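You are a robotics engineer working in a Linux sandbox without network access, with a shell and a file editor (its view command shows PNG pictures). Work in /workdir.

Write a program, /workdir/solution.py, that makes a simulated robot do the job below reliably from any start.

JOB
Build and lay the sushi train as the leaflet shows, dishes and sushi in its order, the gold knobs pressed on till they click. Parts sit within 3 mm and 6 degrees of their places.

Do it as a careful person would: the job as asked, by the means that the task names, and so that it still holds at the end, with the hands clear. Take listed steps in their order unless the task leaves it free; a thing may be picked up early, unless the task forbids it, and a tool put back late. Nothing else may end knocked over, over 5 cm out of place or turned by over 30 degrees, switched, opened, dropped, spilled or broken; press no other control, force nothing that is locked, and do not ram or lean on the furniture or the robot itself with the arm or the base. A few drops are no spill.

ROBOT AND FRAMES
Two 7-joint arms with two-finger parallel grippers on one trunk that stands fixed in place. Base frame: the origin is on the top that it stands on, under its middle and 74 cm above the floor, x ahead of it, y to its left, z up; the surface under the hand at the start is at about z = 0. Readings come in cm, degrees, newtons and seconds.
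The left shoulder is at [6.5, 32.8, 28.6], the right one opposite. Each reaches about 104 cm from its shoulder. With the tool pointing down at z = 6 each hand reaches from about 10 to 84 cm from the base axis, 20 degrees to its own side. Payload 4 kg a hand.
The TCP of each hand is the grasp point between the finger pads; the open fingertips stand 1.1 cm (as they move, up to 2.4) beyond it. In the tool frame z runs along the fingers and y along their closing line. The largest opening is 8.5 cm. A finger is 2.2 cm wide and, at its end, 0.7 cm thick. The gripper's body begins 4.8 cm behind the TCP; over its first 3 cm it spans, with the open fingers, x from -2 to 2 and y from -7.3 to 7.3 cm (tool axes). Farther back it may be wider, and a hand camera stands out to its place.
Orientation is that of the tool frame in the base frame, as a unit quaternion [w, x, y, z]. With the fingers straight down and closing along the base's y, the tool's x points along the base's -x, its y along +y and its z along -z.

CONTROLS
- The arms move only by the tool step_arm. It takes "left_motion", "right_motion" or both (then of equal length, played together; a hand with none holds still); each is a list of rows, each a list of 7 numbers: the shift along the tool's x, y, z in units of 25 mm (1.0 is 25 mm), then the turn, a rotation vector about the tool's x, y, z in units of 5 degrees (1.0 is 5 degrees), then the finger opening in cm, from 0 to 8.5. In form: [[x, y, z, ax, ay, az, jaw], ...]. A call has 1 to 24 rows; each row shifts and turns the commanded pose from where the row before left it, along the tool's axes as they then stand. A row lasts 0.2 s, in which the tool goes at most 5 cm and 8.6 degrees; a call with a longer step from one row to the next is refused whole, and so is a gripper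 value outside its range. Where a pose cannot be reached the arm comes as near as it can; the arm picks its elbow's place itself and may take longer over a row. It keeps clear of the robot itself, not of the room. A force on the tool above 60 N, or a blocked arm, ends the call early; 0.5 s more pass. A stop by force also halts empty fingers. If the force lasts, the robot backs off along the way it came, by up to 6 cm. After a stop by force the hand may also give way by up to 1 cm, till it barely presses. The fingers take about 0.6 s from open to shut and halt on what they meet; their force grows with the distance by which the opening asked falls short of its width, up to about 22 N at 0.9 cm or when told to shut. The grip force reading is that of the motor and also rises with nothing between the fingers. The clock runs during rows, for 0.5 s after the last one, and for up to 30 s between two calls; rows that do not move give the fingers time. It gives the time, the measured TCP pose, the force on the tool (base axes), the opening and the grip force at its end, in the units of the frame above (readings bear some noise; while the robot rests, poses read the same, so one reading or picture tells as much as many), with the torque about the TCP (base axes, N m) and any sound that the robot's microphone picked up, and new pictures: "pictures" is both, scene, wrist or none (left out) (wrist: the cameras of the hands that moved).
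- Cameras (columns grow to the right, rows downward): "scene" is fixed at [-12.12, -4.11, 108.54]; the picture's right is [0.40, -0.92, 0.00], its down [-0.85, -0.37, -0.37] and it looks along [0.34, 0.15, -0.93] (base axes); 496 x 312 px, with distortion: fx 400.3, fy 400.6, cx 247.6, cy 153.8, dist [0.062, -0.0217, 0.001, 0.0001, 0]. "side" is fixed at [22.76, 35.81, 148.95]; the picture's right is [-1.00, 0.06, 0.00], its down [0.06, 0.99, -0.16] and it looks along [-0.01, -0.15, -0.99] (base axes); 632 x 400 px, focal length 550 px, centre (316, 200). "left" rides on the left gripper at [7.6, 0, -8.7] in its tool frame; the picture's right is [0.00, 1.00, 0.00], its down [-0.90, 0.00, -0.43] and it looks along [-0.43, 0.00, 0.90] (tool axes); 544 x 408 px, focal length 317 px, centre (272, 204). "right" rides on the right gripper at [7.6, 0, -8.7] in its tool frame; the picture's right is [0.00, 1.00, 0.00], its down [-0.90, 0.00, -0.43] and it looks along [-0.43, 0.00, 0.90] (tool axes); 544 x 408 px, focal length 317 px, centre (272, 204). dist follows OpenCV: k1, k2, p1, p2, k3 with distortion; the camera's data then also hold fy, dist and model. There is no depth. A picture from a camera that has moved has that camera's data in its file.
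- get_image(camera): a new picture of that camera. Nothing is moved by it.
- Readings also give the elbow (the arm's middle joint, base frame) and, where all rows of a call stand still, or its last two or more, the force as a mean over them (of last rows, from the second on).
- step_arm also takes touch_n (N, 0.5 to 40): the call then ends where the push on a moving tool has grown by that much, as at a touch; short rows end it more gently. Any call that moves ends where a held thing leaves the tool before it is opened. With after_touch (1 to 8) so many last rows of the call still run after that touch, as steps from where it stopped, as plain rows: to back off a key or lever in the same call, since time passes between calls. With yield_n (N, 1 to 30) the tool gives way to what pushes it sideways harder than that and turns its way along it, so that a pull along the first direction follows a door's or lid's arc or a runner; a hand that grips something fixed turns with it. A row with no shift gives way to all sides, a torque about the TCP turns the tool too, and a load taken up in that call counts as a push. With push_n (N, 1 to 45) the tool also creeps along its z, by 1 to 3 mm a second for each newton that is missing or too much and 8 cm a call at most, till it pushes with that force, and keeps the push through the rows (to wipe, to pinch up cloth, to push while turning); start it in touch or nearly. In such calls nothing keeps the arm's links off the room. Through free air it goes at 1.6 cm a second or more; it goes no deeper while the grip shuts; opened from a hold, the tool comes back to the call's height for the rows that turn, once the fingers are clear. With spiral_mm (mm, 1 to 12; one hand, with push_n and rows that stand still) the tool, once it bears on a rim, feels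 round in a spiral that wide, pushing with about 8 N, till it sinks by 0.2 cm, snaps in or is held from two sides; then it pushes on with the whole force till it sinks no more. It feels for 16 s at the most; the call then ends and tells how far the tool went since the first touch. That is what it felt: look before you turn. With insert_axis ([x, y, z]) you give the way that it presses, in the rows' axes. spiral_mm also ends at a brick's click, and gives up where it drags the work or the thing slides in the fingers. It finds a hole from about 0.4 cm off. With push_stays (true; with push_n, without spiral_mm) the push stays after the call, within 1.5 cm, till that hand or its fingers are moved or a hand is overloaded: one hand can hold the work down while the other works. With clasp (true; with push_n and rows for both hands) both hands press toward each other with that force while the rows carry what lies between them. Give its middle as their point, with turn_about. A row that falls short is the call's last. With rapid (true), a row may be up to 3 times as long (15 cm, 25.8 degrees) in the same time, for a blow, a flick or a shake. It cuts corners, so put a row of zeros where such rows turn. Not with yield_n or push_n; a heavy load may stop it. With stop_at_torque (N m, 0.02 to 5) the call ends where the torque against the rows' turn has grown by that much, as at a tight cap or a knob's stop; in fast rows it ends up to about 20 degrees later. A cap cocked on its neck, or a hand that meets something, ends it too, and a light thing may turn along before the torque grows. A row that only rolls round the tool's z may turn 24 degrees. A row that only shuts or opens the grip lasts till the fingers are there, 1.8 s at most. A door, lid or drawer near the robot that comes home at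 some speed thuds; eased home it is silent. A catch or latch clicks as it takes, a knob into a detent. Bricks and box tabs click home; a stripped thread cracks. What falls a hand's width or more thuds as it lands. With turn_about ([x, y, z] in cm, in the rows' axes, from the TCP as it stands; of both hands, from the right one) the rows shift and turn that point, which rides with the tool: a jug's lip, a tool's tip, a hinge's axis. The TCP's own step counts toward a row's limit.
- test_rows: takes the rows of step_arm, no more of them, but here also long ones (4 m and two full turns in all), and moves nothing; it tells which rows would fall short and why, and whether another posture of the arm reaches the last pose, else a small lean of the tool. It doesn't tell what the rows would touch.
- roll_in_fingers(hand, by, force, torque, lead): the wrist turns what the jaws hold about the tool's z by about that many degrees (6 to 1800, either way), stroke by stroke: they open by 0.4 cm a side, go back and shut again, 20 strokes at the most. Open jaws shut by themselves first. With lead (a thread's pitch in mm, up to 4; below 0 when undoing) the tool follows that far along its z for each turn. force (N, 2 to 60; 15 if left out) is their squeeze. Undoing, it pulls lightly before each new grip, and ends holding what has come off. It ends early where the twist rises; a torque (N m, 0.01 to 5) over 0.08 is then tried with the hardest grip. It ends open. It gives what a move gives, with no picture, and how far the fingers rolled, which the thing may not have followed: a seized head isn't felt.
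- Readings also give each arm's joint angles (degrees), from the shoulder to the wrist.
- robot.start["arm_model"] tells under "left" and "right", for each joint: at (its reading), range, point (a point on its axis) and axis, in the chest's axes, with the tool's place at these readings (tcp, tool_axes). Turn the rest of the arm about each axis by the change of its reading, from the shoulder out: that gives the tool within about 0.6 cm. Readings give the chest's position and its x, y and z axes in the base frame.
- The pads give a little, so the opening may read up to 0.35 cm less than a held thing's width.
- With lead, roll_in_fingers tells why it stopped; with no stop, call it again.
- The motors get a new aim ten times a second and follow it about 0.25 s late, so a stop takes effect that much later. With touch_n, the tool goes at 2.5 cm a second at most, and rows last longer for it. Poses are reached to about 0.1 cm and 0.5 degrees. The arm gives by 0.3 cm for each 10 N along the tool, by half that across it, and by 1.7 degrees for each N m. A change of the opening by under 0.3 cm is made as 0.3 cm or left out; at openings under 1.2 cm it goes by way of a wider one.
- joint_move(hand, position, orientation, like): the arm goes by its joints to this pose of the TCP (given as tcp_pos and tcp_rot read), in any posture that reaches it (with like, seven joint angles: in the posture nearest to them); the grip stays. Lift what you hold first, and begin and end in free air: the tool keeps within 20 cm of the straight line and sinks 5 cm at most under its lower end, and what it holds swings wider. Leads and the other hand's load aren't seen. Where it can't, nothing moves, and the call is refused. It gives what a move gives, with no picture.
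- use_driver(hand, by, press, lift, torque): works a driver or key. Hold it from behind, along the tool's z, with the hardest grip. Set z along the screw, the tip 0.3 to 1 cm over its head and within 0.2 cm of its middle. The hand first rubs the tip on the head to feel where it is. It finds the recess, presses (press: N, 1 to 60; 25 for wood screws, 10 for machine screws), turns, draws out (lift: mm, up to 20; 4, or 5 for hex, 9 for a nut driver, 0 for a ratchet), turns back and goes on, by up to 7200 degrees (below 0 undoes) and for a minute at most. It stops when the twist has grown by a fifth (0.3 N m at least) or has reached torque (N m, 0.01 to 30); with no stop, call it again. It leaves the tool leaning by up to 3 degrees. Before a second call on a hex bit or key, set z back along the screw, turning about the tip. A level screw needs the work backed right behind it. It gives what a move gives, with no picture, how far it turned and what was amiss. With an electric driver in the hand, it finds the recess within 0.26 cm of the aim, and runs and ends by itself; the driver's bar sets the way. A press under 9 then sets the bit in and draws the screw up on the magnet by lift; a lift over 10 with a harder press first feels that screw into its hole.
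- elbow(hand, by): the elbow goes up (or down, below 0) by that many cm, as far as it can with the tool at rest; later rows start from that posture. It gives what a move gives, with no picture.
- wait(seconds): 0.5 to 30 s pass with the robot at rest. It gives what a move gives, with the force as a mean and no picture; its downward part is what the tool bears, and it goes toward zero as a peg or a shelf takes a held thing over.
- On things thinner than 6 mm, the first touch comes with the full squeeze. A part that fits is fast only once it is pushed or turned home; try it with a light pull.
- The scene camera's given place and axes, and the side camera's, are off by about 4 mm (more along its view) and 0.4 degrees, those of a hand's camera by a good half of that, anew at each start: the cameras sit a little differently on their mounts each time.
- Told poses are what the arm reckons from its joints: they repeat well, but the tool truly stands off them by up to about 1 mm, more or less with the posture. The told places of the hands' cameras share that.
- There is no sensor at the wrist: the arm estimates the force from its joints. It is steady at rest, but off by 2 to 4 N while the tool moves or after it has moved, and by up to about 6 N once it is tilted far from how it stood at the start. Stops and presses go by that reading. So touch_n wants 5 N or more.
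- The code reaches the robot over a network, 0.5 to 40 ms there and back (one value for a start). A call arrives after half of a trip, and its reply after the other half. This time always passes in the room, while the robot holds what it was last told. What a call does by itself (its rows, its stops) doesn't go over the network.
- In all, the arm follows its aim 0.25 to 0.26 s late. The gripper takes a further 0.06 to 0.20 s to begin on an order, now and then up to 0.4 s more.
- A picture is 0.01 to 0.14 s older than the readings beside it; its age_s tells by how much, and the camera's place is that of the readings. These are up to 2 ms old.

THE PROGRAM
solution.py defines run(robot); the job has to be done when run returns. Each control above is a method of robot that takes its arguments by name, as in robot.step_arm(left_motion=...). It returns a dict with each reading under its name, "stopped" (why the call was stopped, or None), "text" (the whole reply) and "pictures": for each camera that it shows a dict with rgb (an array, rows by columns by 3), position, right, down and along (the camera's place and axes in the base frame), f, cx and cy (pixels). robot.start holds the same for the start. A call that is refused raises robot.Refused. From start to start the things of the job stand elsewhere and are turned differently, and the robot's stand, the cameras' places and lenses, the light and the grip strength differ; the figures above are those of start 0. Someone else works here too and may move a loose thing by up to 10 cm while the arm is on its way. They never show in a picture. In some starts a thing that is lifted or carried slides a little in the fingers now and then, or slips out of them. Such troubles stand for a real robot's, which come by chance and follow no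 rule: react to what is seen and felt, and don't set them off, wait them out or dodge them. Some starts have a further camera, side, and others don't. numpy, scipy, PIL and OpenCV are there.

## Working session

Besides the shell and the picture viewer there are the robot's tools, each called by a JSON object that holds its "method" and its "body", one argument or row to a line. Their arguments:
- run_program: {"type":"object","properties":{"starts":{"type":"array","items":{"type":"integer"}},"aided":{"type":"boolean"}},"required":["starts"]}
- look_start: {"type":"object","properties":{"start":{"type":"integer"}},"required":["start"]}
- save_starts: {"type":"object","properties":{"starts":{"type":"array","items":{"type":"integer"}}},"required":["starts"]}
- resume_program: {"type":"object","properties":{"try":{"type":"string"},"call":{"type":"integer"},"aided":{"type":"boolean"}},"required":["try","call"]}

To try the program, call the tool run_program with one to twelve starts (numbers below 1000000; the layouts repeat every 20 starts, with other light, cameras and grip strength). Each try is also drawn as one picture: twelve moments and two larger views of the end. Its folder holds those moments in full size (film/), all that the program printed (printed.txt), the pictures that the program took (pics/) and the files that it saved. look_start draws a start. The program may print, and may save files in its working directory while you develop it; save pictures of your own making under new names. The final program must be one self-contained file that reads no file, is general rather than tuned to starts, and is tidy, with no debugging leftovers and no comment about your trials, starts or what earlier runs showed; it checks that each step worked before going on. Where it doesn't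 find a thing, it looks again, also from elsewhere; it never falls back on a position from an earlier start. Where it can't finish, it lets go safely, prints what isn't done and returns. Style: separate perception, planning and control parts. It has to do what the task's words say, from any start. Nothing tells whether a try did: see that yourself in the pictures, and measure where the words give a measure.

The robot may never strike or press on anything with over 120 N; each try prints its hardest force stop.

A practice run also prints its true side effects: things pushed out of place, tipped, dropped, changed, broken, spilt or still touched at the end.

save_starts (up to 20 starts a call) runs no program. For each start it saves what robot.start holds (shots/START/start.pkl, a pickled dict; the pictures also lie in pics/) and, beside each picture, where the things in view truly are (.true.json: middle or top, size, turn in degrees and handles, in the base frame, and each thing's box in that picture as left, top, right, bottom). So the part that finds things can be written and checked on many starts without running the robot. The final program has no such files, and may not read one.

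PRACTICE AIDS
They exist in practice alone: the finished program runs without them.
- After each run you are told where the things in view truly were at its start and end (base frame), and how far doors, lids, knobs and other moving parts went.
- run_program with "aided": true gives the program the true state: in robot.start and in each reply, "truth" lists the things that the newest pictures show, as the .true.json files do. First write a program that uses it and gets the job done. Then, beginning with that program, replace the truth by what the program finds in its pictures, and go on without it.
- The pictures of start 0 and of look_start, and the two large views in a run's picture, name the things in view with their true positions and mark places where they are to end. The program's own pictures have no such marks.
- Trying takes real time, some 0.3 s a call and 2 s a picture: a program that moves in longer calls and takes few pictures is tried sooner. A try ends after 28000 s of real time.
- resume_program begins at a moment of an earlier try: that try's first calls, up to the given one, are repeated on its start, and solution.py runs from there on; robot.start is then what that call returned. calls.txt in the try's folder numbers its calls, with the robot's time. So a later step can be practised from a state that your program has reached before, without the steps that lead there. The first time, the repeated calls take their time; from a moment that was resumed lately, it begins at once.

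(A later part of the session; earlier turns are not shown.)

```bash
cd /workdir && cat src/75_skills.py
```

```text
# ======================================================================================
# Control: looking, picking and placing
# ======================================================================================

SURVEYS = (((10, 33), (-12, 33), (-13, 4), (13, 9)),
           ((0, 43), (-18, 19), (0, 0), (15, 22)),
           ((-20, 40), (-22, 3), (-2, 18), (16, 42)))
TRIAL_OFFSETS = np.array([(0, 0), (1, 0), (-1, 0), (0, 0.9), (0, -0.9), (2, 0), (-2, 0), (1, 0.9), (-1, -0.9),
                          (1, -0.9), (-1, 0.9), (3, 0), (-3, 0), (0, 1.8), (0, -1.8), (4.3, 0), (-4.3, 0)]) * 0.14


class Worker:
    """The skills of the two hands. Each leaves the hands in free air, also when it fails."""

    def __init__(self, robot, scene):
        self.scene, self.arms = scene, Arms(robot)
        self.eyes = Eyes(self.arms, scene)
        self.planner = Planner(scene, self.arms, self.parked_joints)
        self.router = Planner(scene, self.arms, self.arms.joints)
        self.parkings, self.last_hand, self.doubts = {}, HANDS[0], []
        self.grasp = self.gripped = None

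    # ---- getting about

    def parked_joints(self, hand):
        return self.parkings[hand].joints if hand in self.parkings else None

    def move(self, stance):
        """Swing along a clear route, with whatever the hand holds."""
        arms, grasp, spheres = self.arms, self.grasp, hand_spheres(self.arms.width(stance.hand))
        if grasp and grasp.hand == stance.hand:
            for node in self.router.route(stance, np.vstack([spheres, load_spheres(grasp.part.kind, grasp.hold)])):
                for stage in in_stages(arms.joints(stance.hand), node):
                    try:
                        arms.swing(stage)
                    finally:
                        self.check_hold()
        else:
            for node in self.router.route(stance, spheres):
                arms.swing(node)

    def park(self, hand):
        self.parkings[hand] = self.planner.parking(hand)
        if distance(self.arms.tool(hand), self.parkings[hand].tool) > 1:
            self.move(self.parkings[hand])

    def go(self, stance):
        """Get the other hand out of the way, then move."""
        self.park(other(stance.hand))
        self.last_hand = stance.hand
        self.move(stance)

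    def rise(self, hand, height=HOVER, **options):
        self.arms.glide(hand, raised(self.arms.tool(hand), height), 1.5, **options)

    def come_down(self, hand):
        """Lower a hand to working height; a high one draws back first, as its wrist may reach over a shelf."""
        x, _, z = origin(self.arms.tool(hand))
        if z > 30 and x > 26:
            self.arms.glide(hand, shift(26 - x) @ self.arms.tool(hand), touch_n=12)
        self.rise(hand, min(24 - z, 0), touch_n=12, pictures='scene')

    # ---- looking

    def shoot(self, hand):
        self.arms.pause(hand, pictures='wrist')
        return self.eyes.shot(hand)

    def look(self, stance):
        self.go(stance)
        return self.eyes.note(self.shoot(stance.hand))

    def survey(self, targets, hands):
        """Shots from well above these points, and above their mirror images on the right half of the board."""
        for hand in hands:
            for x, y in targets:
                target = apply(self.scene.board, [x, SIDE[hand] * y, BOARD_TOP])
                for _ in range(2):
                    try:
                        self.go(self.planner.viewpoint(target, 29, (hand,), 8, (160, 180, 200)))
                    except Setback:
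                        continue
                    yield self.shoot(hand)
                    break

    def get_to_know_site(self):
        """Find the board, then look the whole work place over with both hands."""
        arms, eyes = self.arms, self.eyes
        shots = [eyes.shot(hand) for hand in HANDS]
        found = eyes.overview()
        for hand in HANDS:
            self.come_down(hand)
        for _ in range(3):
            if found or eyes.overview():
                break
            for hand in HANDS:
                arms.glide(hand, shift(0, 6 * SIDE[hand]) @ arms.tool(hand), pictures='scene', touch_n=10)
        else:
            raise Setback('the green board is not seen')
        for targets in SURVEYS:
            shots += self.survey(targets, HANDS[::-1])
            try:
                return eyes.learn_site(shots)
            except Setback as setback:
                print(f'looking again, as {setback}')
        raise Setback('the work place is not recognised')

    def search(self, near=None):
        """Look for the parts whose place is unknown: first round a point, then all over."""
        eyes = self.eyes
        eyes.find(CLEAR)
        if near is not None and eyes.missing():
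            self.arms.set_jaw(self.last_hand, OPEN)
            self.look(self.planner.viewpoint(np.r_[near[:2], BOARD_TOP], 27, best_slant=5))
            eyes.find(CLEAR)
        for targets in SURVEYS:
            if eyes.missing():
                for shot in self.survey(targets, (self.last_hand, other(self.last_hand))):
                    eyes.note(shot)
                    eyes.find(CLEAR)
                    if not eyes.missing():
                        return
                eyes.find(FOUND)

    def inspect(self, part):
        """Look closely at a part from two sides, to tell how it lies."""
        centre, reach = origin(part.pose), 17 + 4 * (part.radius > 3)
        first = self.planner.viewpoint(centre, reach, best_slant=25, part=part)
        sights = [self.look(first)]
        if part.pose is not None:
            seen_from = centre - origin(sights[0].view.camera)
            sights.append(self.look(self.planner.viewpoint(centre, reach, (first.hand,), 35, apart=[seen_from], part=part)))
        if part.pose is None:
            raise Setback(f'the {part.name} is not where it was seen')
        self.eyes.inspect(part, sights)
        part.inspected = True

    # ---- picking

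    def pick(self, grasp, lift=HOVER):
        """Take a part, after a last look from right above it."""
        arms, part, hand = self.arms, grasp.part, grasp.hand
        arms.set_jaw(hand, grasp.opening)
        sight = self.look(grasp.hover)
        planned = raised(grasp.hover.tool, -HOVER) @ grasp.hold
        pose = None if part.pose is None else self.eyes.track(part, planned, self.eyes.sights[-3:] if tilt_of(planned) > 1 else [sight])
        if pose is None:
            part.pose, self.eyes.sights = None, [sight]
            raise Setback(f'the {part.name} is not where it was seen')
        if distance(pose, planned) > 0.7:
            part.pose, part.inspected = pose, False
            raise Setback(f'the {part.name} is a little off from where it was seen')
        tool = pose @ inverse(grasp.hold)
        self.eyes.forget()
        arms.glide(hand, raised(tool, min(HOVER - 0.5, 3.5)), 1.5)
        self.close_on(grasp, tool, raised(tool, HOVER))
        self.rise(hand, lift)
        self.check_hold()

    def close_on(self, grasp, tool, retreat):
        """Bring the open fingers round a part and close them; if that fails, go back."""
        arms, part, hand = self.arms, grasp.part, grasp.hand
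        part.inspected = False
        blocked = arms.glide(hand, tool, 0.4, touch_n=7) and distance(arms.tool(hand), tool) > 0.2
        if not blocked:
            if part.kind.squeeze:
                arms.set_jaw(hand, grasp.width - part.kind.squeeze)
            else:
                arms.close_softly(hand, grasp.width)
            self.gripped = self.shoot(hand)
            if arms.holds(hand, grasp.width):
                miss = inverse(arms.tool(hand)) @ tool
                hold = shift(miss[0, 3], 0, miss[2, 3]) @ turn('y', rotation_between(np.eye(4), miss)[1]) @ grasp.hold
                self.grasp, part.pose = grasp._replace(hold=hold), None
                return
            arms.set_jaw(hand, grasp.opening)
        arms.glide(hand, retreat, 1.5)
        arms.bar(grasp.hover)
        raise Setback(f'the fingers {"were blocked at" if blocked else "missed"} the {part.name}')

    def check_hold(self):
        grasp = self.grasp
        if not self.arms.holds(grasp.hand, grasp.width):
            self.grasp = None
            self.eyes.forget()
            raise Setback(f'the {grasp.part.name} has slipped out of the fingers')

    # ---- placing

    def carry(self, placements, rise):
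        """Take the held part to a stance above the best placement that the arm gets to."""
        for _ in range(4):
            stance = self.planner.delivery(self.grasp, placements, rise)
            try:
                self.go(stance)
                return stance
            except Barred as barred:
                print(f'trying another posture, as {barred}')
        raise Setback('the arm does not get to the place')

    def release(self, pose, lift=HOVER):
        """Let go of the held part, which should then be at a pose, and lift the hand clear."""
        grasp, self.grasp = self.grasp, None
        self.arms.set_jaw(grasp.hand, max(grasp.width + RELEASE, 1.5))
        grasp.part.pose = levelled(grasp.part.kind, pose)
        self.eyes.forget()
        self.rise(grasp.hand, lift)

    def set_down(self, placements):
        """Put the held part down on the board."""
        grasp, arms = self.grasp, self.arms
        tool = raised(self.carry(placements, HOVER).tool, -HOVER)
        if not arms.glide(grasp.hand, raised(tool, 1.2), 0.8, touch_n=8):
            arms.lower(grasp.hand, raised(tool, -0.1 if grasp.part.is_food else -0.5))
        pose = tool @ grasp.hold
        if tilt_of(pose) < 45:
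            pose = shift(*pose[:2, 3], BOARD_TOP + grasp.part.kind.height / 2) @ turn('z', heading_of(pose[:3, 0]))
        self.release(pose)

    def hand_over(self):
        """Pass the sign from the hand that holds it by its edges to the other, which takes it by its faces."""
        arms, given = self.arms, self.grasp
        part, giver, taker, width = given.part, given.hand, other(given.hand), SIGN.grips[0].width
        offer, hold = self.planner.handover(given)
        self.go(offer)
        pose = arms.tool(giver) @ given.hold
        arms.set_jaw(taker, width + 2.5)
        hover = self.router.stance(taker, (pose @ inverse(hold) @ shift(z=-HOVER))[None])
        try:
            part.pose = pose
            self.move(hover)
            part.pose = None
            seen = Judge(part, [self.eyes.note(self.shoot(taker))], self.scene, origin(pose)).polished(pose)
            self.check_hold()
            if seen.quality > FOUND:
                pose = seen.pose
            self.close_on(Grasp(part, taker, hold, width, width + 2.5, hover), pose @ inverse(hold), hover.tool)
            arms.set_jaw(giver, given.width + 1.6)
            arms.glide(giver, arms.tool(giver) @ shift(z=-HOVER), 1.5)
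            part.pose = pose
            self.park(giver)
        finally:
            part.pose = None
        self.check_hold()

    def draw_out(self, part):
        """Press lightly on a part with the shut fingers and draw it into the open."""
        arms, (stance, way) = self.arms, self.planner.dragging(part)
        hand, top = stance.hand, raised(stance.tool, -HOVER)
        arms.set_jaw(hand, 0)
        self.go(stance)
        arms.glide(hand, raised(top, 1.2), 1.0, touch_n=8)
        arms.lower(hand, raised(top, -0.5))
        arms.glide(hand, shift(*way) @ arms.tool(hand), 0.3, push_n=6)
        self.rise(hand)
        arms.set_jaw(hand, OPEN)
        part.pose, part.inspected, part.dragged = shift(*way) @ part.pose, False, True
        self.eyes.forget()

    def set_upright(self, part):
        """Stand a part up on a free spot of the board, or at least bring it a step nearer to that."""
        near, placements = origin(part.pose), None
        try:
            if part.kind is SIGN and tilt_of(part.pose) > 45:
                grasp = self.planner.grasp(part, end_grips(SIGN), spares=SPARES[:1 + part.dragged])
            else:
                grasp, placements = self.planner.righting(part)
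        except NoWay:
            return self.draw_out(part)
        self.pick(grasp)
        if placements is None:
            self.hand_over()
        self.set_down(placements or self.planner.restings(part, near))

    def feel_in(self, stance, seat, travel):
        """Lower the held part into the mouth of its place; where it meets the rim, try a little beside."""
        arms, hand = self.arms, stance.hand
        bite, ways = min(travel + 0.3, 1.2), turn('z', heading_of(seat[:3, 1]) - 90)[:3, :2]
        for offset in TRIAL_OFFSETS[:None if travel > 1 else 7]:
            aim = shift(*ways @ offset) @ seat
            arms.glide(hand, raised(aim, travel + 0.45), 0.6, touch_n=8)
            depth = bite - arms.lower(hand, raised(aim, travel - bite))
            self.check_hold()
            if depth > min(travel / 2, 0.75):
                return aim
            self.rise(hand, 0.4)
        arms.glide(hand, raised(seat, travel + 2))
        arms.bar(stance)
        raise Setback(f'the {self.grasp.part.name} does not go into its place')

    def aim(self, stance):
        """Look at the held part and at the base below it; tells by what the base differs from the plan.

        A part that has slid in the fingers is to be gripped anew, except for a post, which would not stand alone.
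        """
        grasp, planned = self.grasp, self.scene.base
        part, shot = grasp.part, self.shoot(stance.hand)
        self.check_hold()
        if part.kind is not POST and part.regrips < 3 and self.eyes.has_slid(grasp, self.gripped, shot):
            part.regrips += 1
            raise Setback(f'the {part.name} has slid in the fingers')
        self.eyes.fit_base(self.eyes.note(shot, placed(shot.tool @ grasp.hold, part.kind.solids)))
        return self.scene.base @ inverse(planned)

    def fit(self, step):
        """Pick a part up and put it into its place on the base."""
        arms, scene, part = self.arms, self.scene, step.part
        rise = max(step.travel, 0.5) + 2.5
        beside = distance(part.pose, scene.base @ step.place) < step.travel + 1
        grasp = self.planner.grasp(part, part.kind.grips, fittings(part.kind, scene.base @ step.place), rise)
        self.pick(grasp, max(HOVER, rise * beside))
        stance = self.carry(fittings(part.kind, scene.base @ step.place), rise)
        hand, seat = stance.hand, self.aim(stance) @ raised(stance.tool, -rise)
        arms.sounds = ''
        if step.travel:
            seat = self.feel_in(stance, seat, step.travel)
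        if arms.height(hand) > seat[2, 3] + 1.2:
            arms.glide(hand, raised(seat, 0.9), 0.6, touch_n=8)
        if part.kind is KNOB:
            arms.lower(hand, raised(seat, -0.5), force=14)
        elif part.is_food or step.travel > 1:
            arms.lower(hand, raised(seat, 0.0 if part.is_food else -0.3))
        self.check_hold()
        self.release(scene.base @ step.place, max(HOVER, rise - part.kind.height / 2))

    def press_home(self, knob):
        """Press a knob down on its post with the shut fingers, ever more firmly, until it has clicked."""
        arms, hand = self.arms, self.last_hand
        top = apply(knob.pose, [0, 0, KNOB.height / 2 + fingertip(0)])
        tool = shift(*top) @ turn('z', heading_of(arms.tool(hand)[:3, 1]) - 90) @ DOWN
        for force in (30, 36, 40):
            if 'snap' not in arms.sounds:
                arms.set_jaw(hand, 0)
                arms.glide(hand, raised(tool, 1.2), 1.0, touch_n=8)
                arms.lower(hand, raised(tool, -force / 14), 0.18, force)
                arms.glide(hand, raised(tool, 3.0))
        if 'snap' not in arms.sounds:
            self.doubts.append(f'the {knob.name} was pressed, but did not click')

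    # ---- checking

    def sits(self, step, sight, leeway=0.0):
        """Whether a sight shows a part in its place; if it shows the part beside that, its pose is corrected."""
        part, goal = step.part, self.scene.base @ step.place
        pose = self.eyes.seen_at(part, goal, sight)
        part.inspected = pose is not None
        if pose is None:
            return False
        twist = abs(wrap(heading_of(pose[:3, 0]) - heading_of(goal[:3, 0]))) * part.is_food
        fits = distance(pose, goal) < step.slack + leeway and twist < 4 + 20 * leeway
        part.pose = goal if fits else pose
        return fits

    def look_at_base(self, spot, reach, **options):
        sight = self.look(self.planner.viewpoint(apply(self.scene.base, spot), reach, **options))
        self.eyes.fit_base(sight)
        return sight

    def check_place(self, step):
        """See whether a part that was just let go sits in its place."""
        step.part.done = True
        sight = self.eyes.note(self.shoot(self.last_hand))
        self.eyes.fit_base(sight)
        if not self.sits(step, sight):
            self.check_closely(step)

    def check_closely(self, step):
        """Look at a part's place from another side; if the part is not seen to stand there, find out how it lies."""
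        part, goal = step.part, self.scene.base @ step.place
        seen_from = origin(goal) - origin(self.eyes.sights[-1].view.camera)
        sight = self.look_at_base(origin(step.place), 16 + part.radius, apart=[seen_from], part=part)
        part.done = self.sits(step, sight)
        if part.done or part.inspected:
            return
        try:
            self.inspect(part)
            part.done = distance(part.pose, goal) < step.slack + 0.15 and tilt_of(part.pose) < 8
        except Setback:
            self.search(origin(goal))
            if part.pose is None:
                part.done = True
                self.doubts.append(f'the {part.name} was put in its place, but is not seen there')
        if part.done:
            part.pose = goal

    def review(self, steps):
        """Look the work over from in front, and closely at whatever leaves a doubt; the posts are hidden by now."""
        sights = []
        for y in (7, -7):
            sights.append((self.look_at_base([-2, y, 8], 23, best_slant=25), self.scene.base))
        for step in (step for step in steps if step.part.kind is not POST):
            for sight, self.scene.base in sorted(sights, key=lambda pair: distance(pair[0].view.camera, step.part.pose)):
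                if self.sits(step, sight, 0.12):
                    break
            else:
                self.check_closely(step)

    def put_aside(self):
        """Set down whatever is held, the way it is held."""
        if self.grasp:
            self.check_hold()
            grasp, tool = self.grasp, self.arms.tool(self.grasp.hand)
            try:
                self.set_down(self.planner.restings(grasp.part, origin(tool)))
            except NoWay:
                self.set_down(self.planner.restings(grasp.part, origin(tool), (DOWN @ grasp.hold)[2, :3]))

    def withdraw(self):
        """Let go safely and take both hands clear."""
        for action in (self.put_aside, self.put_straight_down, lambda: self.park(self.last_hand),
                       lambda: self.park(other(self.last_hand))):
            try:
                action()
            except Setback as setback:
                print(f'while withdrawing: {setback}')

    def put_straight_down(self):
        if self.grasp:
            hand, tool = self.grasp.hand, self.arms.tool(self.grasp.hand)
            self.arms.lower(hand, moved_to(tool, [*tool[:2, 3], 2.5]), 0.5)
            self.release(self.arms.tool(hand) @ self.grasp.hold)
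```

```bash
cd /workdir && cat src/60_planning.py
```

```text
# ======================================================================================
# Planning: postures, routes, viewpoints and grasps
# ======================================================================================

SWIVELS = np.array([0, -15, 15, -30, 30, -48, 48])
HOVER, SPARES, RELEASE = 5.0, (1.6, 0.7), 0.7

Stance = namedtuple('Stance', 'hand tool joints')
Grasp = namedtuple('Grasp', 'part hand hold width opening hover')
Grasp.__doc__ = """hold: the part's pose in the tool frame; hover: the stance from which the hand comes at it."""


def crowding(gap, least, ample):
    """A cost that is zero for an ample gap, rises to one and is infinite below the least."""
    return np.where(gap < least, np.inf, np.clip((ample - gap) / (ample - least), 0, 1) ** 2)


def leaning_cost(tools):
    """A cost that grows with the tool's lean from straight down, and is infinite beyond the most."""
    lean = 180 - tilt_of(tools)
    return np.where(lean < 63, lean / 40 + (lean / 48) ** 3, np.inf)


def cheapest(options, complaint):
    """Of pairs of a cost and a choice, the choice that costs least."""
    options = [option for option in options if np.isfinite(option[0])]
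    if not options:
        raise NoWay(complaint)
    return min(options, key=lambda option: option[0])[1]


def shortest_path(lengths):
    """Nodes of the shortest way from node 0 to node 1, or None."""
    best, before = np.full(len(lengths), np.inf), {}
    best[0], waiting = 0, set(range(len(lengths)))
    while 1 in waiting:
        node = min(waiting, key=lambda k: best[k])
        if np.isinf(best[node]):
            return None
        waiting.remove(node)
        for k in np.flatnonzero(best[node] + lengths[node] < best):
            best[k], before[k] = best[node] + lengths[node, k], node
    path = [1]
    while path[0]:
        path.insert(0, int(before[path[0]]))
    return path


def in_stages(start, goal):
    """Stances that divide a swing so that each tilts the hand only a little; a loaded arm then goes straight."""
    tools = forward_kinematics(goal.hand, np.linspace(start, goal.joints, 20))[2]
    tilting = np.degrees(np.linalg.norm(np.diff(tools[:, 2, :3], axis=0), axis=1).sum())
    stages = np.linspace(start, goal.joints, 2 + int(tilting / 21))[1:-1]
    return [Stance(goal.hand, forward_kinematics(goal.hand, joints)[2], joints) for joints in stages] + [goal]


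def load_spheres(kind, hold):
    """Spheres, in the tool frame, that cover a held part."""
    rows = []
    for solid in placed(hold, kind.solids):
        half = solid.half + [solid.radius, solid.radius, 0]
        size = max(half.min(), 0.7)
        grids = [np.linspace(-1, 1, 2 * int(h / size) - 1) * (h - size) if h >= 2 * size else [0] for h in half]
        radius = np.linalg.norm(np.where(half >= 2 * size, np.minimum(half, size), half))
        rows += [(*centre, radius) for centre in apply(solid.pose, list(product(*grids)))]
    return np.array(rows)


def gripping(grip, azimuth, pitch, offset, depth):
    """The tool's pose(s) in the frame of a part that it grips."""
    return (grip.frame @ turn('z', azimuth) @ turn('y', pitch) @ DOWN
            @ shift(offset, 0, depth - fingertip(grip.width)))


def grip_styles(grip, pose, offsets):
    """The ways to use a grip from above, in batches with the plainest first: prices, holds and their styles.

    Holds of one style are alike when it comes to setting the part down.
    """
    rows = np.array(list(product(grip.azimuths, range(-180, 180, 10), offsets, grip.depths)))
    tools = gripping(grip, *rows.T)
    roll, ranks = np.abs(pose @ tools)[:, 2, 1], np.arange(len(rows)) % len(grip.depths)
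    prices = leaning_cost(pose @ tools) + 8 * roll ** 2 + 4.8 * rows[:, 2] ** 2 + 0.8 * ranks
    order = [k for k in np.argsort(prices.round(3), kind='stable') if np.isfinite(prices[k]) and roll[k] < 0.3]
    batches = [order[k:k + 24] for k in range(0, len(order), 24)]
    if tilt_of(pose) < 1:
        rows[:, 0] = grip.azimuths[0]
    return [(prices[batch], inverse(tools[batch]), rows[batch]) for batch in batches]


def end_grips(kind):
    """Grips across a part's height, for one that lies on its side."""
    if kind is SIGN:
        return [Grip(shift(x) @ turn('x', 90), kind.height, (0, 180), (0.4, 0.1)) for x in (-POST_Y, POST_Y)]
    return [Grip(turn('x', 90), kind.height, (0, 180), (0.35, 0.15))] if kind.height < 6 else []


def fittings(kind, goal):
    """Placements into a goal pose. A placement gives, for a hold, tool poses and what each of them costs."""
    poses = goal @ turn('z', np.arange(0, 360, kind.period or 15))
    return lambda hold: (poses @ inverse(hold), np.zeros(len(poses)))


class Planner:
    """Finds collision-free ways for either arm in the scene as it is believed to be."""

    def __init__(self, scene, arms, other_joints):
        """other_joints tells, for a hand, how its arm stands while the other one works."""
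        self.scene, self.arms, self.other_joints = scene, arms, other_joints

    def surroundings(self, hand):
        joints = self.other_joints(other(hand))
        return self.scene.room() + TRUNK + ([] if joints is None else arm_solids(other(hand), joints))

    def limb_gap(self, hand, joints):
        elbow, wrist, tool = forward_kinematics(hand, joints)
        gap = clearance(self.surroundings(hand) + [TABLE], limb_centres(hand, elbow, wrist), LIMB_RADIUS)
        return np.minimum(gap, folding_gap(hand, elbow, tool) - 1)

    def postures(self, hand, tools):
        """Joint angles (n x k x 7) and a cost (n) for n straight moves through k tool poses each."""
        joints = inverse_kinematics(hand, tools[:, None], SWIVELS[:, None])
        valid = (np.ptp(joints, axis=2) < 45).all(-1)
        for barred in self.arms.barred[hand]:
            valid &= np.abs(joints[:, :, 0] - barred).max(-1) > 10
        cost = np.full(valid.shape, np.inf)
        if valid.any():
            spare = np.minimum(joints[valid] - JOINT_LOW, JOINT_HIGH - joints[valid]).min((1, 2))
            cost[valid] = 2 * crowding(self.limb_gap(hand, joints[valid]).min(1), 1.0, 5) + crowding(spare, 0, 12)
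        cost += (SWIVELS / 50) ** 2
        return joints[np.arange(len(tools)), cost.argmin(1)], cost.min(1)

    def hand_cost(self, hand, tools, opening, things, least=0.15, ample=1.0):
        """Cost of the hand's nearness to anything at each tool pose."""
        spheres = hand_spheres(opening)
        centres, radii = apply(tools, spheres[:, :3]), spheres[:, 3]
        body = np.where(spheres[:, 2] < -4, 0.35, 0.0)
        return (crowding(clearance(things, centres, radii + body, ample), least, ample)
                + crowding(clearance(self.surroundings(hand), centres, radii + 3 * body, 2.0), 0.3, 2.0)
                + crowding(clearance(self.scene.ground(), centres, radii + body, 0.4), 0.08, 0.2))

    def effort(self, hand, joints):
        return np.abs(joints - self.arms.joints(hand)).max(-1) / 180

    def stance(self, hand, tools):
        """The easiest stance at one of some tool poses."""
        joints, cost = self.postures(hand, tools[:, None])
        return cheapest([(c, Stance(hand, tool, q[0])) for c, tool, q in zip(cost, tools, joints)],
                        f'no posture for the {hand} arm')

    def parking(self, hand):
        places = self.scene.board @ shift(np.array([-3, 1, -7]), 47 * SIDE[hand], 22)
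        return self.stance(hand, places @ turn('z', 180) @ DOWN)

    def swing_gap(self, hand, start, end, spheres, solids):
        """Least gap at each sample of a move that is straight in the joints."""
        steps = np.linspace(0, 1, 3 + int(np.abs(end - start)[:6].max() / 1.2 + abs(end - start)[6] / 6))
        joints = start + steps[:, None] * (end - start)
        centres = apply(forward_kinematics(hand, joints)[2], spheres[:, :3])
        return np.minimum(clearance(solids, centres, spheres[:, 3], 2.0), self.limb_gap(hand, joints))

    def route(self, goal, spheres):
        """Stances to swing through, so that the spheres on the tool and the arm stay clear."""
        hand = goal.hand
        solids = self.scene.things() + self.scene.ground() + self.surroundings(hand) + MOUNTS
        nodes, verdicts = [Stance(hand, self.arms.tool(hand), self.arms.joints(hand)), goal], {}
        ends = [self.swing_gap(hand, end.joints, end.joints, spheres, solids)[0] for end in nodes]

        def clear(i, j):
            if (i, j) not in verdicts:
                least = min([1.5] + [ends[k] - 0.15 for k in (i, j) if k < 2])
                gaps = self.swing_gap(hand, nodes[i].joints, nodes[j].joints, spheres, solids)
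                verdicts[i, j] = verdicts[j, i] = gaps.min() >= least and np.median(gaps) >= min(least + 0.7, 1.5)
            return verdicts[i, j]

        if clear(0, 1):
            return [goal]
        for scatter in (0, 12, 25):
            nodes += self.waypoints(*nodes[:2], scatter, spheres, solids)
            joints = np.array([node.joints for node in nodes])
            places = np.array([origin(node.tool) for node in nodes])
            lengths = (np.abs(joints[:, None] - joints).max(-1) + 25 + places[:, 2] / 2
                       + np.linalg.norm(places[:, None] - places, axis=-1))
            for edge in verdicts:
                lengths[edge] += 0 if verdicts[edge] else np.inf
            for _ in range(150):
                path = shortest_path(lengths)
                if not path:
                    break
                blocked = next((edge for edge in zip(path, path[1:]) if not clear(*edge)), None)
                if blocked is None:
                    return [nodes[k] for k in path[1:]]
                lengths[blocked] = lengths[blocked[::-1]] = np.inf
        self.arms.bar(goal)
        raise Barred(f'no clear route for the {hand} hand')

    def waypoints(self, start, goal, scatter, spheres, solids):
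        """Free stances above a move's ends, between them and on the way so far or, with scatter, anywhere round it."""
        hand, tools = goal.hand, []
        if scatter:
            shares = np.clip(RANDOM.uniform(-0.3, 1.3, (400, 1)), 0, 1)
            joints = start.joints + shares * (goal.joints - start.joints) + RANDOM.normal(0, scatter, (400, 7))
            joints = joints[((joints > JOINT_LOW + 3) & (joints < JOINT_HIGH - 3)).all(1)]
        else:
            middle = (origin(start.tool) + origin(goal.tool)) / 2
            for end in (start.tool, goal.tool):
                level = turn('z', heading_of(end[:3, 1]) - 90) @ DOWN
                tools += [moved_to(end, [*end[:2, 3], z]) for z in (17, 21.5, 26, 30) if z > end[2, 3] + 1]
                tools += [raised(end, 4), raised(end, -5), raised(end, -11)]
                for x, y in (middle[:2], end[:2, 3] - [7, 0], (self.scene.board[0, 3] - 10, middle[1]),
                             (self.scene.board[0, 3] - 12, end[1, 3])):
                    tools += [moved_to(level, [x, y, height]) for height in (15, 20, 24, 28)]
            joints, cost = self.postures(hand, np.array(tools)[:, None])
            joints = np.vstack([stance.joints for stance in self.arms.trail[hand][-8:]] + [joints[np.isfinite(cost), 0]])
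        tools = forward_kinematics(hand, joints)[2]
        gaps = np.minimum(clearance(solids, apply(tools, spheres[:, :3]), spheres[:, 3], 2.0), self.limb_gap(hand, joints))
        fit = (gaps > 1.7) & (tools[:, 2, 2] < -0.45) & (tools[:, 2, 3] < 34)
        for barred in self.arms.barred[hand]:
            fit &= np.abs(joints - barred).max(-1) > 10
        return [Stance(hand, tool, q) for tool, q in zip(tools[fit][:45], joints[fit])]

    def viewpoint(self, target, reach, hands=HANDS, best_slant=20, headings=range(0, 360, 20), apart=(), part=None):
        """A stance from which a hand's camera sees the target, from a direction unlike those in apart."""
        heading, slant, stretch = np.array(list(product(headings, (-15, 0, 10, 20, 30, 42, 55), (1, 1.2, 1.45)))).T
        tools = turn('z', heading) @ turn('y', 25.5 - slant) @ DOWN
        cameras = tools @ CAMERA_MOUNT
        sight = unit(cameras[:, :3, 2] - 0.05 * cameras[:, :3, 1])
        tools = moved_to(tools, target - (reach * stretch)[:, None] * sight - origin(cameras))
        rays = target - sight[:, None] * np.linspace(2.2, 15, 20)[:, None]
        common = 3 * (stretch - 1) + 4 * np.clip(1.2 - clearance(self.scene.things(part), rays, 0, 1.2), 0, 1.5)
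        common += ((slant - best_slant) / 22) ** 2
        for direction in apart:
            common += 16 * np.clip(sight @ unit(direction) - 0.75, 0, 1)
        options = []
        for hand in hands:
            joints, cost = self.postures(hand, tools[:, None])
            fit = np.isfinite(cost)
            if fit.any():
                cost = (cost + common + self.effort(hand, joints[:, 0]))[fit] + self.hand_cost(
                    hand, tools[fit], self.arms.jaw[hand], self.scene.things(), 1.5, 3.0)
                cost += self.crossing(hand, target)
                options.append((cost.min(), Stance(hand, tools[fit][cost.argmin()], joints[fit][cost.argmin(), 0])))
        return cheapest(options, 'no place to look from')

    def crossing(self, hand, point):
        """Cost of reaching over to the other hand's side."""
        return 0.04 * max(0, -SIDE[hand] * (point[1] - self.scene.board[1, 3]))

    def descents(self, hand, tools, width, spare, rise, things, own=()):
        """Cost and hover joints of coming straight down to each tool pose, with the jaws round a part and in sight."""
        joints, cost = self.postures(hand, np.stack([raised(tools, rise), tools], 1))
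        for height, opening, solids in ((0, width, things), (0, width + spare, things),
                                        (rise / 3, width + spare, things), (rise, width + spare, [*things, *own])):
            fit = np.isfinite(cost)
            if fit.any():
                cost[fit] += self.hand_cost(hand, raised(tools[fit], height), opening, solids)
        tips, eyes = apply(tools, fingertip(width) * EZ), origin(raised(tools, rise) @ CAMERA_MOUNT)
        rays = np.concatenate([np.linspace(start, eyes, 12, axis=1)[:, 3:] for start in (tips, tips + rise * EZ)], 1)
        return cost + np.clip(1.2 - clearance(things, rays, 0.0, 1.2), 0, 2), joints[:, 0]

    def deliveries(self, part, hand, hold, width, placements, rise):
        """Tool poses that set a held part down, their costs and the joints that hover above them."""
        tools, costs = placements(hold)
        costs = costs + leaning_cost(tools)
        fit = np.isfinite(costs)
        if not fit.any():
            return tools[:0], costs[:0], []
        cost, joints = self.descents(hand, tools[fit], width, RELEASE, rise, self.scene.things(part))
        return tools[fit], cost + costs[fit], joints

    def delivery(self, grasp, placements, rise):
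        """The stance from which a held part is lowered by rise into the best of some placements."""
        tools, costs, joints = self.deliveries(grasp.part, grasp.hand, grasp.hold, grasp.width, placements, rise)
        return cheapest([(cost + self.effort(grasp.hand, q), Stance(grasp.hand, raised(tool, rise), q))
                         for tool, cost, q in zip(tools, costs, joints)], f'no way to set the {grasp.part.name} down')

    def grasp(self, part, grips, placements=None, rise=HOVER, offsets=(0, -0.5, 0.5), spares=SPARES):
        """The best grasp of a part that also suits one of the placements.

        offsets: from the middle of the pads; spares: how much wider than the part the jaws may come down.
        """
        things, options = self.scene.things(part), [(np.inf, None)]
        poses = [part.pose] + [part.pose @ turn('x', 180)] * bool(part.kind.flips and tilt_of(part.pose) > 45)

        @lru_cache(maxsize=None)
        def onward_cost(hand, number, *style):
            hold = inverse(gripping(grips[number], *style))
            return min(self.deliveries(part, hand, hold, grips[number].width, placements, rise)[1], default=np.inf)

        batches = [(*batch, number, pose) for number, grip in enumerate(grips) for pose in poses
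                   for batch in grip_styles(grip, pose, offsets)]
        for (prices, holds, styles, number, pose), hand, spare in product(
                sorted(batches, key=lambda batch: batch[0][0]), HANDS, spares):
            width, prices = grips[number].width, prices + self.crossing(hand, origin(pose)) + 0.7 * (spare < 1)
            if prices[0] >= options[-1][0]:
                continue
            tools = pose @ inverse(holds)
            costs, joints = self.descents(hand, tools, width, spare, HOVER, things, part.solids())
            costs = np.nan_to_num(costs + prices + self.effort(hand, joints), nan=np.inf, posinf=np.inf)
            for k in np.argsort(costs):
                if costs[k] < options[-1][0] and placements:
                    costs[k] += onward_cost(hand, number, *styles[k])
                if costs[k] < options[-1][0]:
                    hover = Stance(hand, raised(tools[k], HOVER), joints[k])
                    options.append((costs[k], Grasp(part, hand, holds[k], width, width + spare, hover)))
        return cheapest(options, f'no way to grasp the {part.name}')

    def free_spots(self, part, near, count=4):
        """Points on the board with the most room round them, and a cost for each."""
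        grid = np.array([(x, s * y, BOARD_TOP) for x in range(-11, 12, 2) for y in range(19, 36, 2) for s in (-1, 1)])
        points = apply(self.scene.board, grid)
        room = clearance(self.scene.things(part), points[:, None] + EZ / 2, 0.0, 9.0)
        costs = (9 - room) / 3 + np.linalg.norm(points - near, axis=1) / 25
        costs += np.clip(part.radius + 2 - (BOARD_HALF - np.abs(grid[:, :2])).min(1), 0, 9) / 6
        spots = []
        for k in np.argsort(costs):
            if len(spots) < count and all(np.linalg.norm(points[k] - point) > 6.5 for point, _ in spots):
                spots.append((points[k], costs[k] / 2))
        return spots

    def restings(self, part, near, up=EZ):
        """Placements on a free spot of the board, with about this direction of the part upward."""
        things, spots = self.scene.things(part), self.free_spots(part, near)
        heading, lean = np.array(list(product(range(0, 360, 30), range(-60, 61, 10)))).T
        turns = turn('z', heading) @ turn('y', lean) @ DOWN
        foot = part.hull[part.hull[:, 2] < part.hull[:, 2].min() + 0.02]
        slack = 0.6 * np.degrees(np.arctan2(foot[:, 1].max(), part.kind.height / 2)) if up[2] > 0.9 else 15

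        def placements(hold):
            misses = np.degrees(np.arccos(np.clip((turns @ hold)[:, 2, :3] @ up, -1, 1))) / slack
            poses = np.concatenate([moved_to(turns[misses < 1] @ hold, point) for point, _ in spots])
            costs = np.concatenate([2 * misses[misses < 1] ** 2 + cost for _, cost in spots])
            if len(poses):
                poses = raised(poses, BOARD_TOP - apply(poses, part.hull)[..., 2].min(1))
                points = apply(poses, part.hull[::4])
                costs += crowding(clearance(things, points, 0.0, 3.0), 1.2, 3.0)
                costs[(self.scene.level(points, 1.5) != BOARD_TOP).any(1)] = np.inf
            return poses @ inverse(hold), costs

        return placements

    def righting(self, part):
        """A grasp and placements that stand a part upright on the board or, failing that, bring it into the open."""
        near, up = origin(part.pose), part.pose[2, :3]
        choices = [(part.kind.grips, EZ)]
        if tilt_of(part.pose) > 150 and part.kind.name != 'dish':
            choices += [(part.kind.grips, EY), (part.kind.grips, EX)]
        if tilt_of(part.pose) > 45:
            choices += [(part.kind.grips, up), (end_grips(part.kind), up)]
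        for offsets, (grips, way) in product(((0, -0.5, 0.5), (-0.85, 0.85)), choices):
            placements = self.restings(part, near, way)
            try:
                return self.grasp(part, grips, placements, offsets=offsets), placements
            except NoWay:
                continue
        raise NoWay(f'no way to grasp the {part.name}')

    def dragging(self, part):
        """A stance with the shut fingers above a part that lies hemmed in, and a shift that draws it into the open."""
        points, ways, things = apply(part.pose, part.hull), circle(3, 0, 16), self.scene.things(part)
        solids = things + self.scene.room() + TRUNK + MOUNTS + self.scene.ground()[1:] * bool(points[:, 2].min() < 1)
        way = ways[sum(clearance(solids, points + share * ways[:, None]) / share for share in (0.3, 1)).argmax()]
        top = part.pose[2, 3] + 0.25 if part.kind is SIGN else points[:, 2].max()
        tools = shift(*part.pose[:2, 3], top + fingertip(0)) @ turn('z', np.arange(0, 360, 15)) @ DOWN
        options = []
        for hand in HANDS:
            costs, joints = self.descents(hand, tools, 0, 0, HOVER, things)
            costs += self.descents(hand, shift(*way) @ tools, 0, 0, HOVER, things)[0] + self.effort(hand, joints)
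            options += [(cost, Stance(hand, raised(tool, HOVER), q)) for cost, tool, q in zip(costs, tools, joints)]
        return cheapest(options, f'no way to get at the {part.name}'), way

    def handover(self, grasp):
        """A stance that offers the sign, held by a tube's ends, and the other hand's hold of its panel there."""
        giver, taker, grip = grasp.hand, other(grasp.hand), SIGN.grips[0]
        points = [point for point, _ in self.free_spots(grasp.part, origin(self.arms.tool(giver)))]
        poses = np.array([shift(*point[:2], z) @ turn('z', heading) @ turn('x', roll) for point in points
                          for z in (9, 14) for heading in range(0, 360, 15) for roll in (-45, 45)])
        poses = poses[(poses[:, 1, 2] * SIDE[taker] > 0.5) & ((poses @ inverse(grasp.hold))[:, 2, 2] < -0.5)]
        things, giving = self.scene.things(), poses @ inverse(grasp.hold)
        joints, common = self.postures(giver, np.stack([giving, giving @ shift(z=-HOVER)], 1))
        common += (self.hand_cost(giver, giving, grasp.opening, things, 1.0, 3.0) + poses[:, 2, 3] / 10
                   + crowding(clearance(things, apply(poses, grasp.part.hull[::4])), 1.5, 3.0))
        options = []
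        for azimuth in grip.azimuths:
            hold = inverse(gripping(grip, azimuth, 0, 0, grip.depths[0]))
            taking = poses @ inverse(hold)
            costs = (common + self.postures(taker, np.stack([taking @ shift(z=-HOVER), taking], 1))[1]
                     + self.hand_cost(taker, taking, 3.0, things, 1.0, 3.0))
            options += [(cost, (Stance(giver, tool, q[0]), hold)) for cost, tool, q in zip(costs, giving, joints)]
        return cheapest(options, 'no place to hand the sign over')
```

```bash
cd /workdir && cat src/70_control.py src/00_head.py src/30_site_model.py x/log.py lg.py ed.py build.sh
```

```text
# ======================================================================================
# Control: moving the arms and the grippers
# ======================================================================================

class Arms:
    """Commands to the robot, and its latest readings."""

    def __init__(self, robot):
        self.robot, self.reply = robot, dict(robot.start)
        self.jaw = {hand: OPEN for hand in HANDS}
        self.barred, self.trail = ({hand: [] for hand in HANDS} for _ in range(2))
        self.sounds = ''

    def call(self, control, **arguments):
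        try:
            reply = getattr(self.robot, control)(**arguments)
        except self.robot.Refused as refusal:
            raise Setback(f'{control} was refused: {refusal}')
        self.reply.update(reply)
        self.sounds += ' ' + str(reply.get('heard') or '')
        return reply['stopped']

    def tool(self, hand):
        w, x, y, z = self.reply[hand + '_tcp_rot']
        return shift(*self.reply[hand + '_tcp_pos']) @ spin(Rotation.from_quat([x, y, z, w]).as_rotvec(degrees=True))

    def joints(self, hand):
        return np.array(self.reply[hand + '_joint angles'], float)

    def width(self, hand):
        return self.reply[hand + '_grip_width']

    def height(self, hand):
        return self.reply[hand + '_tcp_pos'][2]

    def holds(self, hand, width):
        """Whether the fingers press on something of about this width; a faint force is read more than once."""
        for _ in range(3):
            if self.reply[hand + '_gripper_force'] > 0.55:
                return 0.6 * width < self.width(hand) < width + 0.4
            self.pause(hand)
        return False

    def play(self, hand, rows, **options):
        """Send rows of a shift and a turn in the tool's axes; tells why they were stopped, if they were."""
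        rows = [[*map(float, np.r_[row[:3] / 2.5, row[3:] / 5]), float(self.jaw[hand])] for row in np.array(rows)]
        return self.call('step_arm', **{hand + '_motion': rows}, **options)

    def rows_to(self, hand, goal, step):
        start = self.tool(hand)
        way, twist = origin(goal) - origin(start), rotation_between(start, goal)
        count = int(np.clip(np.ceil(max(np.linalg.norm(way) / step, np.linalg.norm(twist) / 7)), 1, 23))
        return [np.r_[way @ (start @ spin(twist * k / count))[:3, :3], twist] / count for k in range(count)]

    def glide(self, hand, goal, step=2.5, **options):
        """Move the tool along a straight line."""
        return self.play(hand, self.rows_to(hand, goal, step) + [np.zeros(6)], **options)

    def pause(self, hand, rows=1, **options):
        return self.play(hand, np.zeros((rows, 6)), **options)

    def lower(self, hand, goal, step=0.15, force=5.0, **options):
        """Move towards a pose until the hand feels a touch; tells how far above the pose it stopped."""
        self.glide(hand, goal, step, touch_n=force, **options)
        return self.height(hand) - goal[2, 3]

    def swing(self, stance):
        """Move by the joints into a stance."""
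        x, y, z, w = Rotation.from_matrix(stance.tool[:3, :3]).as_quat().tolist()
        try:
            stopped = self.call('joint_move', hand=stance.hand, position=origin(stance.tool).tolist(),
                                orientation=[w, x, y, z], like=stance.joints.tolist())
        except Setback as refusal:
            stopped = refusal
        if stopped:
            self.bar(stance)
            raise Barred(f'the {stance.hand} arm did not get there: {stopped}')
        self.trail[stance.hand].append(stance)

    def bar(self, stance):
        """Note a posture that has not worked, so that it is not planned again."""
        self.barred[stance.hand].append(stance.joints)

    def set_jaw(self, hand, opening, **options):
        self.jaw[hand] = float(np.clip(opening, 0, OPEN))
        self.pause(hand, 2, **options)

    def close_softly(self, hand, width):
        """Bring the jaws just clear of something soft, then close them by the smallest step that they make."""
        aim = clear = width + 0.17
        for _ in range(4):
            self.set_jaw(hand, aim + 0.5)
            self.set_jaw(hand, aim)
            if abs(self.width(hand) - clear) < 0.055:
                self.set_jaw(hand, self.width(hand) - 0.24)
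                return
            aim += 0.7 * (clear - self.width(hand))
"""Build and lay the sushi train as its leaflet shows.

Lengths are in cm and angles in degrees; a pose is a 4 x 4 matrix in the robot's base frame.
The parts of this file: geometry, models, perception, planning, control and the job itself.
"""
from collections import namedtuple
from functools import cached_property, lru_cache
from itertools import product

import cv2
import numpy as np
from scipy.spatial.transform import Rotation


class Setback(Exception):
    """A step did not work out; it may be tried again after a new look."""


class Barred(Setback):
    """An arm cannot get into a posture; another one may do."""


class NoWay(Setback):
    """Nothing can be planned with things standing as they do."""
# ======================================================================================
# Models: the work place (in the frame of the green board) and the belt base (in its own)
# ======================================================================================

BOARD_HALF, BOARD_TOP = np.array([15.0, 39.0]), 1.7
SEARCH_HALF = np.array([29.0, 52.0])
BASE_RADIUS, BASE_HALF_LENGTH = 7.4, 7.5
DECK_TOP, BELT_TOP, SEAT_TOP, SOCKET_TOP = 5.7, 6.22, 6.5, 7.5
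BELT_RADIUS, POST_Y = 5.2, 7.8
SLATS, SLAT_PHASE = 62, 0.005
HOLDERS = ((3.0, 28.3), (3.0, 34.5))
PEGS = ((-3.6, 28.3), (-3.6, 34.5), (10.5, 19.8), (10.5, 35.3))
SEATS = ((0.0, 12.7), (-5.2, 6.0), (-5.2, 0.0), (-5.2, -6.0), (0.0, -12.7))
LEAFLET_SIZE, LEAFLET_SLOPE = (29.7, 42.0), 60.0

TABLE = box(shift(0, 0, -5), 100, 150, 5)
BOARD = box(shift(0, 0, BOARD_TOP / 2), *BOARD_HALF, BOARD_TOP / 2)
LABEL = box(shift(-13.5, 31, BOARD_TOP), 1.3, 6.1, 0.01)
WALLS = [box(shift(0, -79, 50), 100, 10, 100), box(shift(52, 0, 50), 10, 150, 100),
         box(shift(36, 0, 109.5), 30, 150, 50)]
BOARD_FITTINGS = ([cylinder(x, y, 1.05, BOARD_TOP, 3.6) for x, y in HOLDERS]
                  + [cylinder(x, y, 0.45, BOARD_TOP, 3.1) for x, y in PEGS]
                  + [box(shift(0, y, 2.7), 2.5, 0.55, 1) for y in (-15.5, 15.5)]
                  + [box(shift(x, 0, 2.7), 0.55, 2.5, 1) for x in (-8, 8)])
BASE_SOLIDS = ([cylinder(0, 0, BASE_RADIUS, BOARD_TOP, DECK_TOP, BASE_HALF_LENGTH)]
               + [box(shift(x, 0, 5.95), 1.65, 11.5, 0.28) for x in (-BELT_RADIUS, BELT_RADIUS)]
               + [box(shift(0, y, 5.95), 4.5, 2.0, 0.28) for y in (-12.4, 12.4)]
               + [cylinder(0, y, 1.0, DECK_TOP, SOCKET_TOP) for y in (-POST_Y, POST_Y)]
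               + [cylinder(x, y, 1.6, BELT_TOP, SEAT_TOP) for x, y in SEATS]
               + [cylinder(0, 0, 1.42, DECK_TOP, 6.1)])


def leaflet_solid(foot):
    """The leaflet and its stand, from the pose of the middle of its lower edge."""
    height, width = LEAFLET_SIZE
    return box(foot @ turn('y', -LEAFLET_SLOPE) @ shift(height / 2, 0, -5), height / 2, width / 2, 5)
import pickle, sys, time
np.set_printoptions(precision=2, suppress=True, linewidth=200)
LOG, W = [], []
def ev(*a):
    with open('events.txt', 'a') as f:
        print(f"{W[0].arms.reply['clock']:6.1f}", *a, file=f)
_print = print
def print(*a, **k):
    _print(*a, **k)
    if 'file' not in k and W: ev('##', *a)
def wrapm(cls, name, after=None, before=None):
    f = getattr(cls, name)
    def g(s, *a, **k):
        if before: before(s, *a, **k)
        r = f(s, *a, **k)
        if after: after(s, r, *a, **k)
        return r
    setattr(cls, name, g)
def stack():
    f = sys._getframe(); n = []
    while f: n.append(f.f_code.co_name); f = f.f_back
    return [x for x in n if x in vars(Worker) and x not in ('shoot', 'look')]
def log_shot(e, shot, hand):
    w = W[0]; r = w.arms.reply; p = dict(shot.picture); p['png'] = cv2.imencode('.png', p.pop('rgb'))[1].tobytes(); g = w.grasp
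    p.update(tag=stack(), hand=hand, tool=shot.tool, solids=[tuple(s) for s in shot.solids], width=r[hand + '_grip_width'], truth=r.get('truth'), clock=r['clock'],
             board=w.scene.board, base=w.scene.base, leaflet=w.scene.leaflet, poses=[(q.name, q.pose, q.done) for q in w.scene.parts],
             held=g and (g.part.name, g.hand, g.hold), mounts=dict(e.mounts), gains=dict(e.gains), step=CUR[0])
    with open('log.pkl', 'ab') as f: pickle.dump(p, f)
    LOG.append(0)
CUR = [None]
wrapm(Worker, '__init__', lambda s, r, *a: W.append(s))
wrapm(Eyes, 'shot', log_shot)
def B(p): return None if p is None else (origin(p) - origin(W[0].scene.board) * [1, 1, 0]).round(2)
wrapm(Eyes, 'learn_site', lambda s, r, *a: ev('site', origin(s.scene.board), round(heading_of(s.scene.base[:3, 0]), 2), [(p.name, None if p.pose is None else round(tilt_of(p.pose))) for p in s.scene.parts if p.pose is None or tilt_of(p.pose) > 1]))
wrapm(Eyes, 'inspect', lambda s, r, p, *a: ev('inspect', p.name, B(p.pose), round(tilt_of(p.pose)), f'#{len(LOG)-1}'))
wrapm(Worker, 'search', before=lambda s, *a: ev('search', [p.name for p in s.eyes.missing()], f'#{len(LOG)}'))
wrapm(Worker, 'pick', before=lambda s, g, *a: ev('pick', g.part.name, g.hand, B(g.part.pose), 'tilt', round(tilt_of(g.part.pose)), 'lean', round(180 - tilt_of(g.hover.tool)), 'open', round(g.opening - g.width, 1), f'#{len(LOG)}'),
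      after=lambda s, r, g, *a: ev('   got', s.arms.width(g.hand), s.arms.reply[g.hand + '_gripper_force']))
wrapm(Eyes, 'has_slid', lambda s, r, *a: r and ev('   slid', f'#{len(LOG)-1}'))
wrapm(Arms, 'lower', lambda s, r, h, *a, **k: ev('   lower', round(r, 2), 'F', s.reply[h + '_contact_force'], 'stop' if s.reply['stopped'] else '', s.sounds.strip()))
SEEN = [None]
wrapm(Eyes, 'seen_at', lambda s, r, p, g, si: SEEN.__setitem__(0, None if r is None else ((origin(r) - origin(g))[:2], round(wrap(heading_of(r[:3, 0]) - heading_of(g[:3, 0])), 1))))
def log_place(s, r, step, sight, leeway=0):
    if not (r and leeway): ev('   sits' + ' review' * bool(leeway), step.part.name, r, SEEN[0], f'#{len(LOG)-1}', f'cpu{time.process_time():.0f}')
wrapm(Worker, 'sits', log_place)
SW = [0, 0]
def log_swing(s, stance):
    with open('swings.txt', 'a') as f: _print(s.reply['clock'], stance.hand, *s.joints(stance.hand), *stance.joints.round(1), file=f)
    SW[1] = (s.reply['clock'] + time.process_time() - SW[0], s.joints(stance.hand))
def log_swung(s, r, stance):
    d = np.abs(s.joints(stance.hand) - SW[1][1]).max(); e = s.reply['clock'] - SW[1][0] - .71 - .05 * d
    if e > 0.9: ev('   detour? %.1f' % e, stance.hand, W[0].grasp and W[0].grasp.part.name, SW[1][1].round(), stance.joints.round())
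wrapm(Arms, 'swing', log_swung, log_swing)
wrapm(Worker, 'draw_out', lambda s, r, p: ev('drawn', p.name, B(p.pose)))
wrapm(Worker, 'hand_over', lambda s, r: ev('handed over'))
wrapm(Arms, 'close_softly', lambda s, r, h, w: ev('   soft', s.jaw[h], s.width(h)))
def log_call(s, r, control, **k):
    SW[0] = time.process_time()
    if (r and 'as much as was asked' not in r) or s.reply.get('heard'): ev('   !', control, r, s.reply.pop('heard', None))
wrapm(Arms, 'call', log_call)
_carry_out = carry_out
def carry_out(worker, step):
    CUR[0] = step.part.name
    try: _carry_out(worker, step)
    except Exception:
        import traceback; ev(traceback.format_exc()); raise
_run = run
def run(robot):
    _run(robot)
    import resource
    ev('end', resource.getrusage(0).ru_maxrss // 1024, 'MB', len(LOG), 'shots')
"""Reading the logs of whole tries."""
from dev import *
import solution as S, sys, time
def read(run):
    L=[]
    with open(f'/workdir/runs/{run}/log.pkl','rb') as f:
        while True:
            try: L.append(pickle.load(f))
            except EOFError: break
    for p in L: p['mounts']=L[-1]['mounts']; p['gains']=L[-1]['gains']
    return L
def shot(p): return S.Shot(p['hand'],dict(p,rgb=dec(p)),p['tool'],[S.Solid(*s) for s in p['solids']])
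def view(p): s=shot(p); return S.View(s.picture,s.tool@p['mounts'][s.hand],s.solids)
_ST=None
def scene(p,L=None):
    global _ST
    _ST=_ST or S.leaflet_steps(); sc=S.Scene(); sc.board,sc.base,sc.leaflet=p['board'],p['base'],p['leaflet']; sc.parts=[s.part for s in _ST]; sc.steps={s.part.name:s for s in _ST}
    for q,(n,pose,done) in zip(sc.parts,p['poses']): q.pose,q.done=pose,done
    return sc
def bgr(v,g=.7): return (255*v.image[...,::-1]**g).astype(np.uint8).copy()
def outline(im,v,part,pose,k=1,org=(0,0),col=(255,0,255)):
    for lo,up,_ in part.kind.lofts:
        if len(lo)==2 or np.ptp(up,axis=0).max()>.1: cv2.polylines(im,[np.int32(((v.project(S.apply(pose,up))-org)*k-.5)*8)],True,col,1,cv2.LINE_AA,3)
def crop(v,part,pose,half=64,k=1.25,text='',more=()):
    c=v.project(S.origin(pose)).astype(int); im=cv2.getRectSubPix(bgr(v),(2*half,2*half),(c[0]-.5,c[1]-.5)); im=cv2.resize(im,None,fx=k,fy=k,interpolation=cv2.INTER_CUBIC)
    o=im.copy(); outline(o,v,part,pose,k,c-half)
    for P in more: outline(o,v,part,P,k,c-half,(0,255,0))
    im=cv2.addWeighted(im,.6,o,.4,0); cv2.putText(im,text,(0,10),0,.38,(255,255,255)); return im
if __name__=='__main__':
    L=read(sys.argv[1]); I=[]
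    for k in map(int,sys.argv[2:]):
        p=L[k]; v=view(p); sc=scene(p); im=bgr(v)
        o=im.copy()
        for q in sc.others(): outline(o,v,q,q.pose)
        if p['held']: outline(o,v,sc.steps[p['held'][0]].part,p['tool']@p['held'][2],col=(0,255,0)) if p['held'][1]==p['hand'] else 0
        im=cv2.addWeighted(im,.55,o,.45,0); cv2.putText(im,f"{k} {p['tag'][:1]} {p['step']}",(0,12),0,.5,(255,255,255)); I.append(im)
    mont(I,min(len(I),2 if len(I)<5 else 3),1 if len(I)<5 else .8)
def sub(f,a,b,n=1):
    import glob
    f=glob.glob(f'/workdir/src/{f}*')[0] if f[0].isdigit() else f
    s=open(f).read(); assert a in s,(f,a); open(f,'w').write(s.replace(a,b,n))
#!/bin/bash
cd /workdir; python3 - "$@" <<'P'
import glob,sys
files=sorted(glob.glob('src/[0-9]*.py'))+sys.argv[1:]
open('solution.py','w').write('\n\n\n'.join(open(f).read().strip('\n') for f in files)+'\n')
P
python3 -c "import solution"
```

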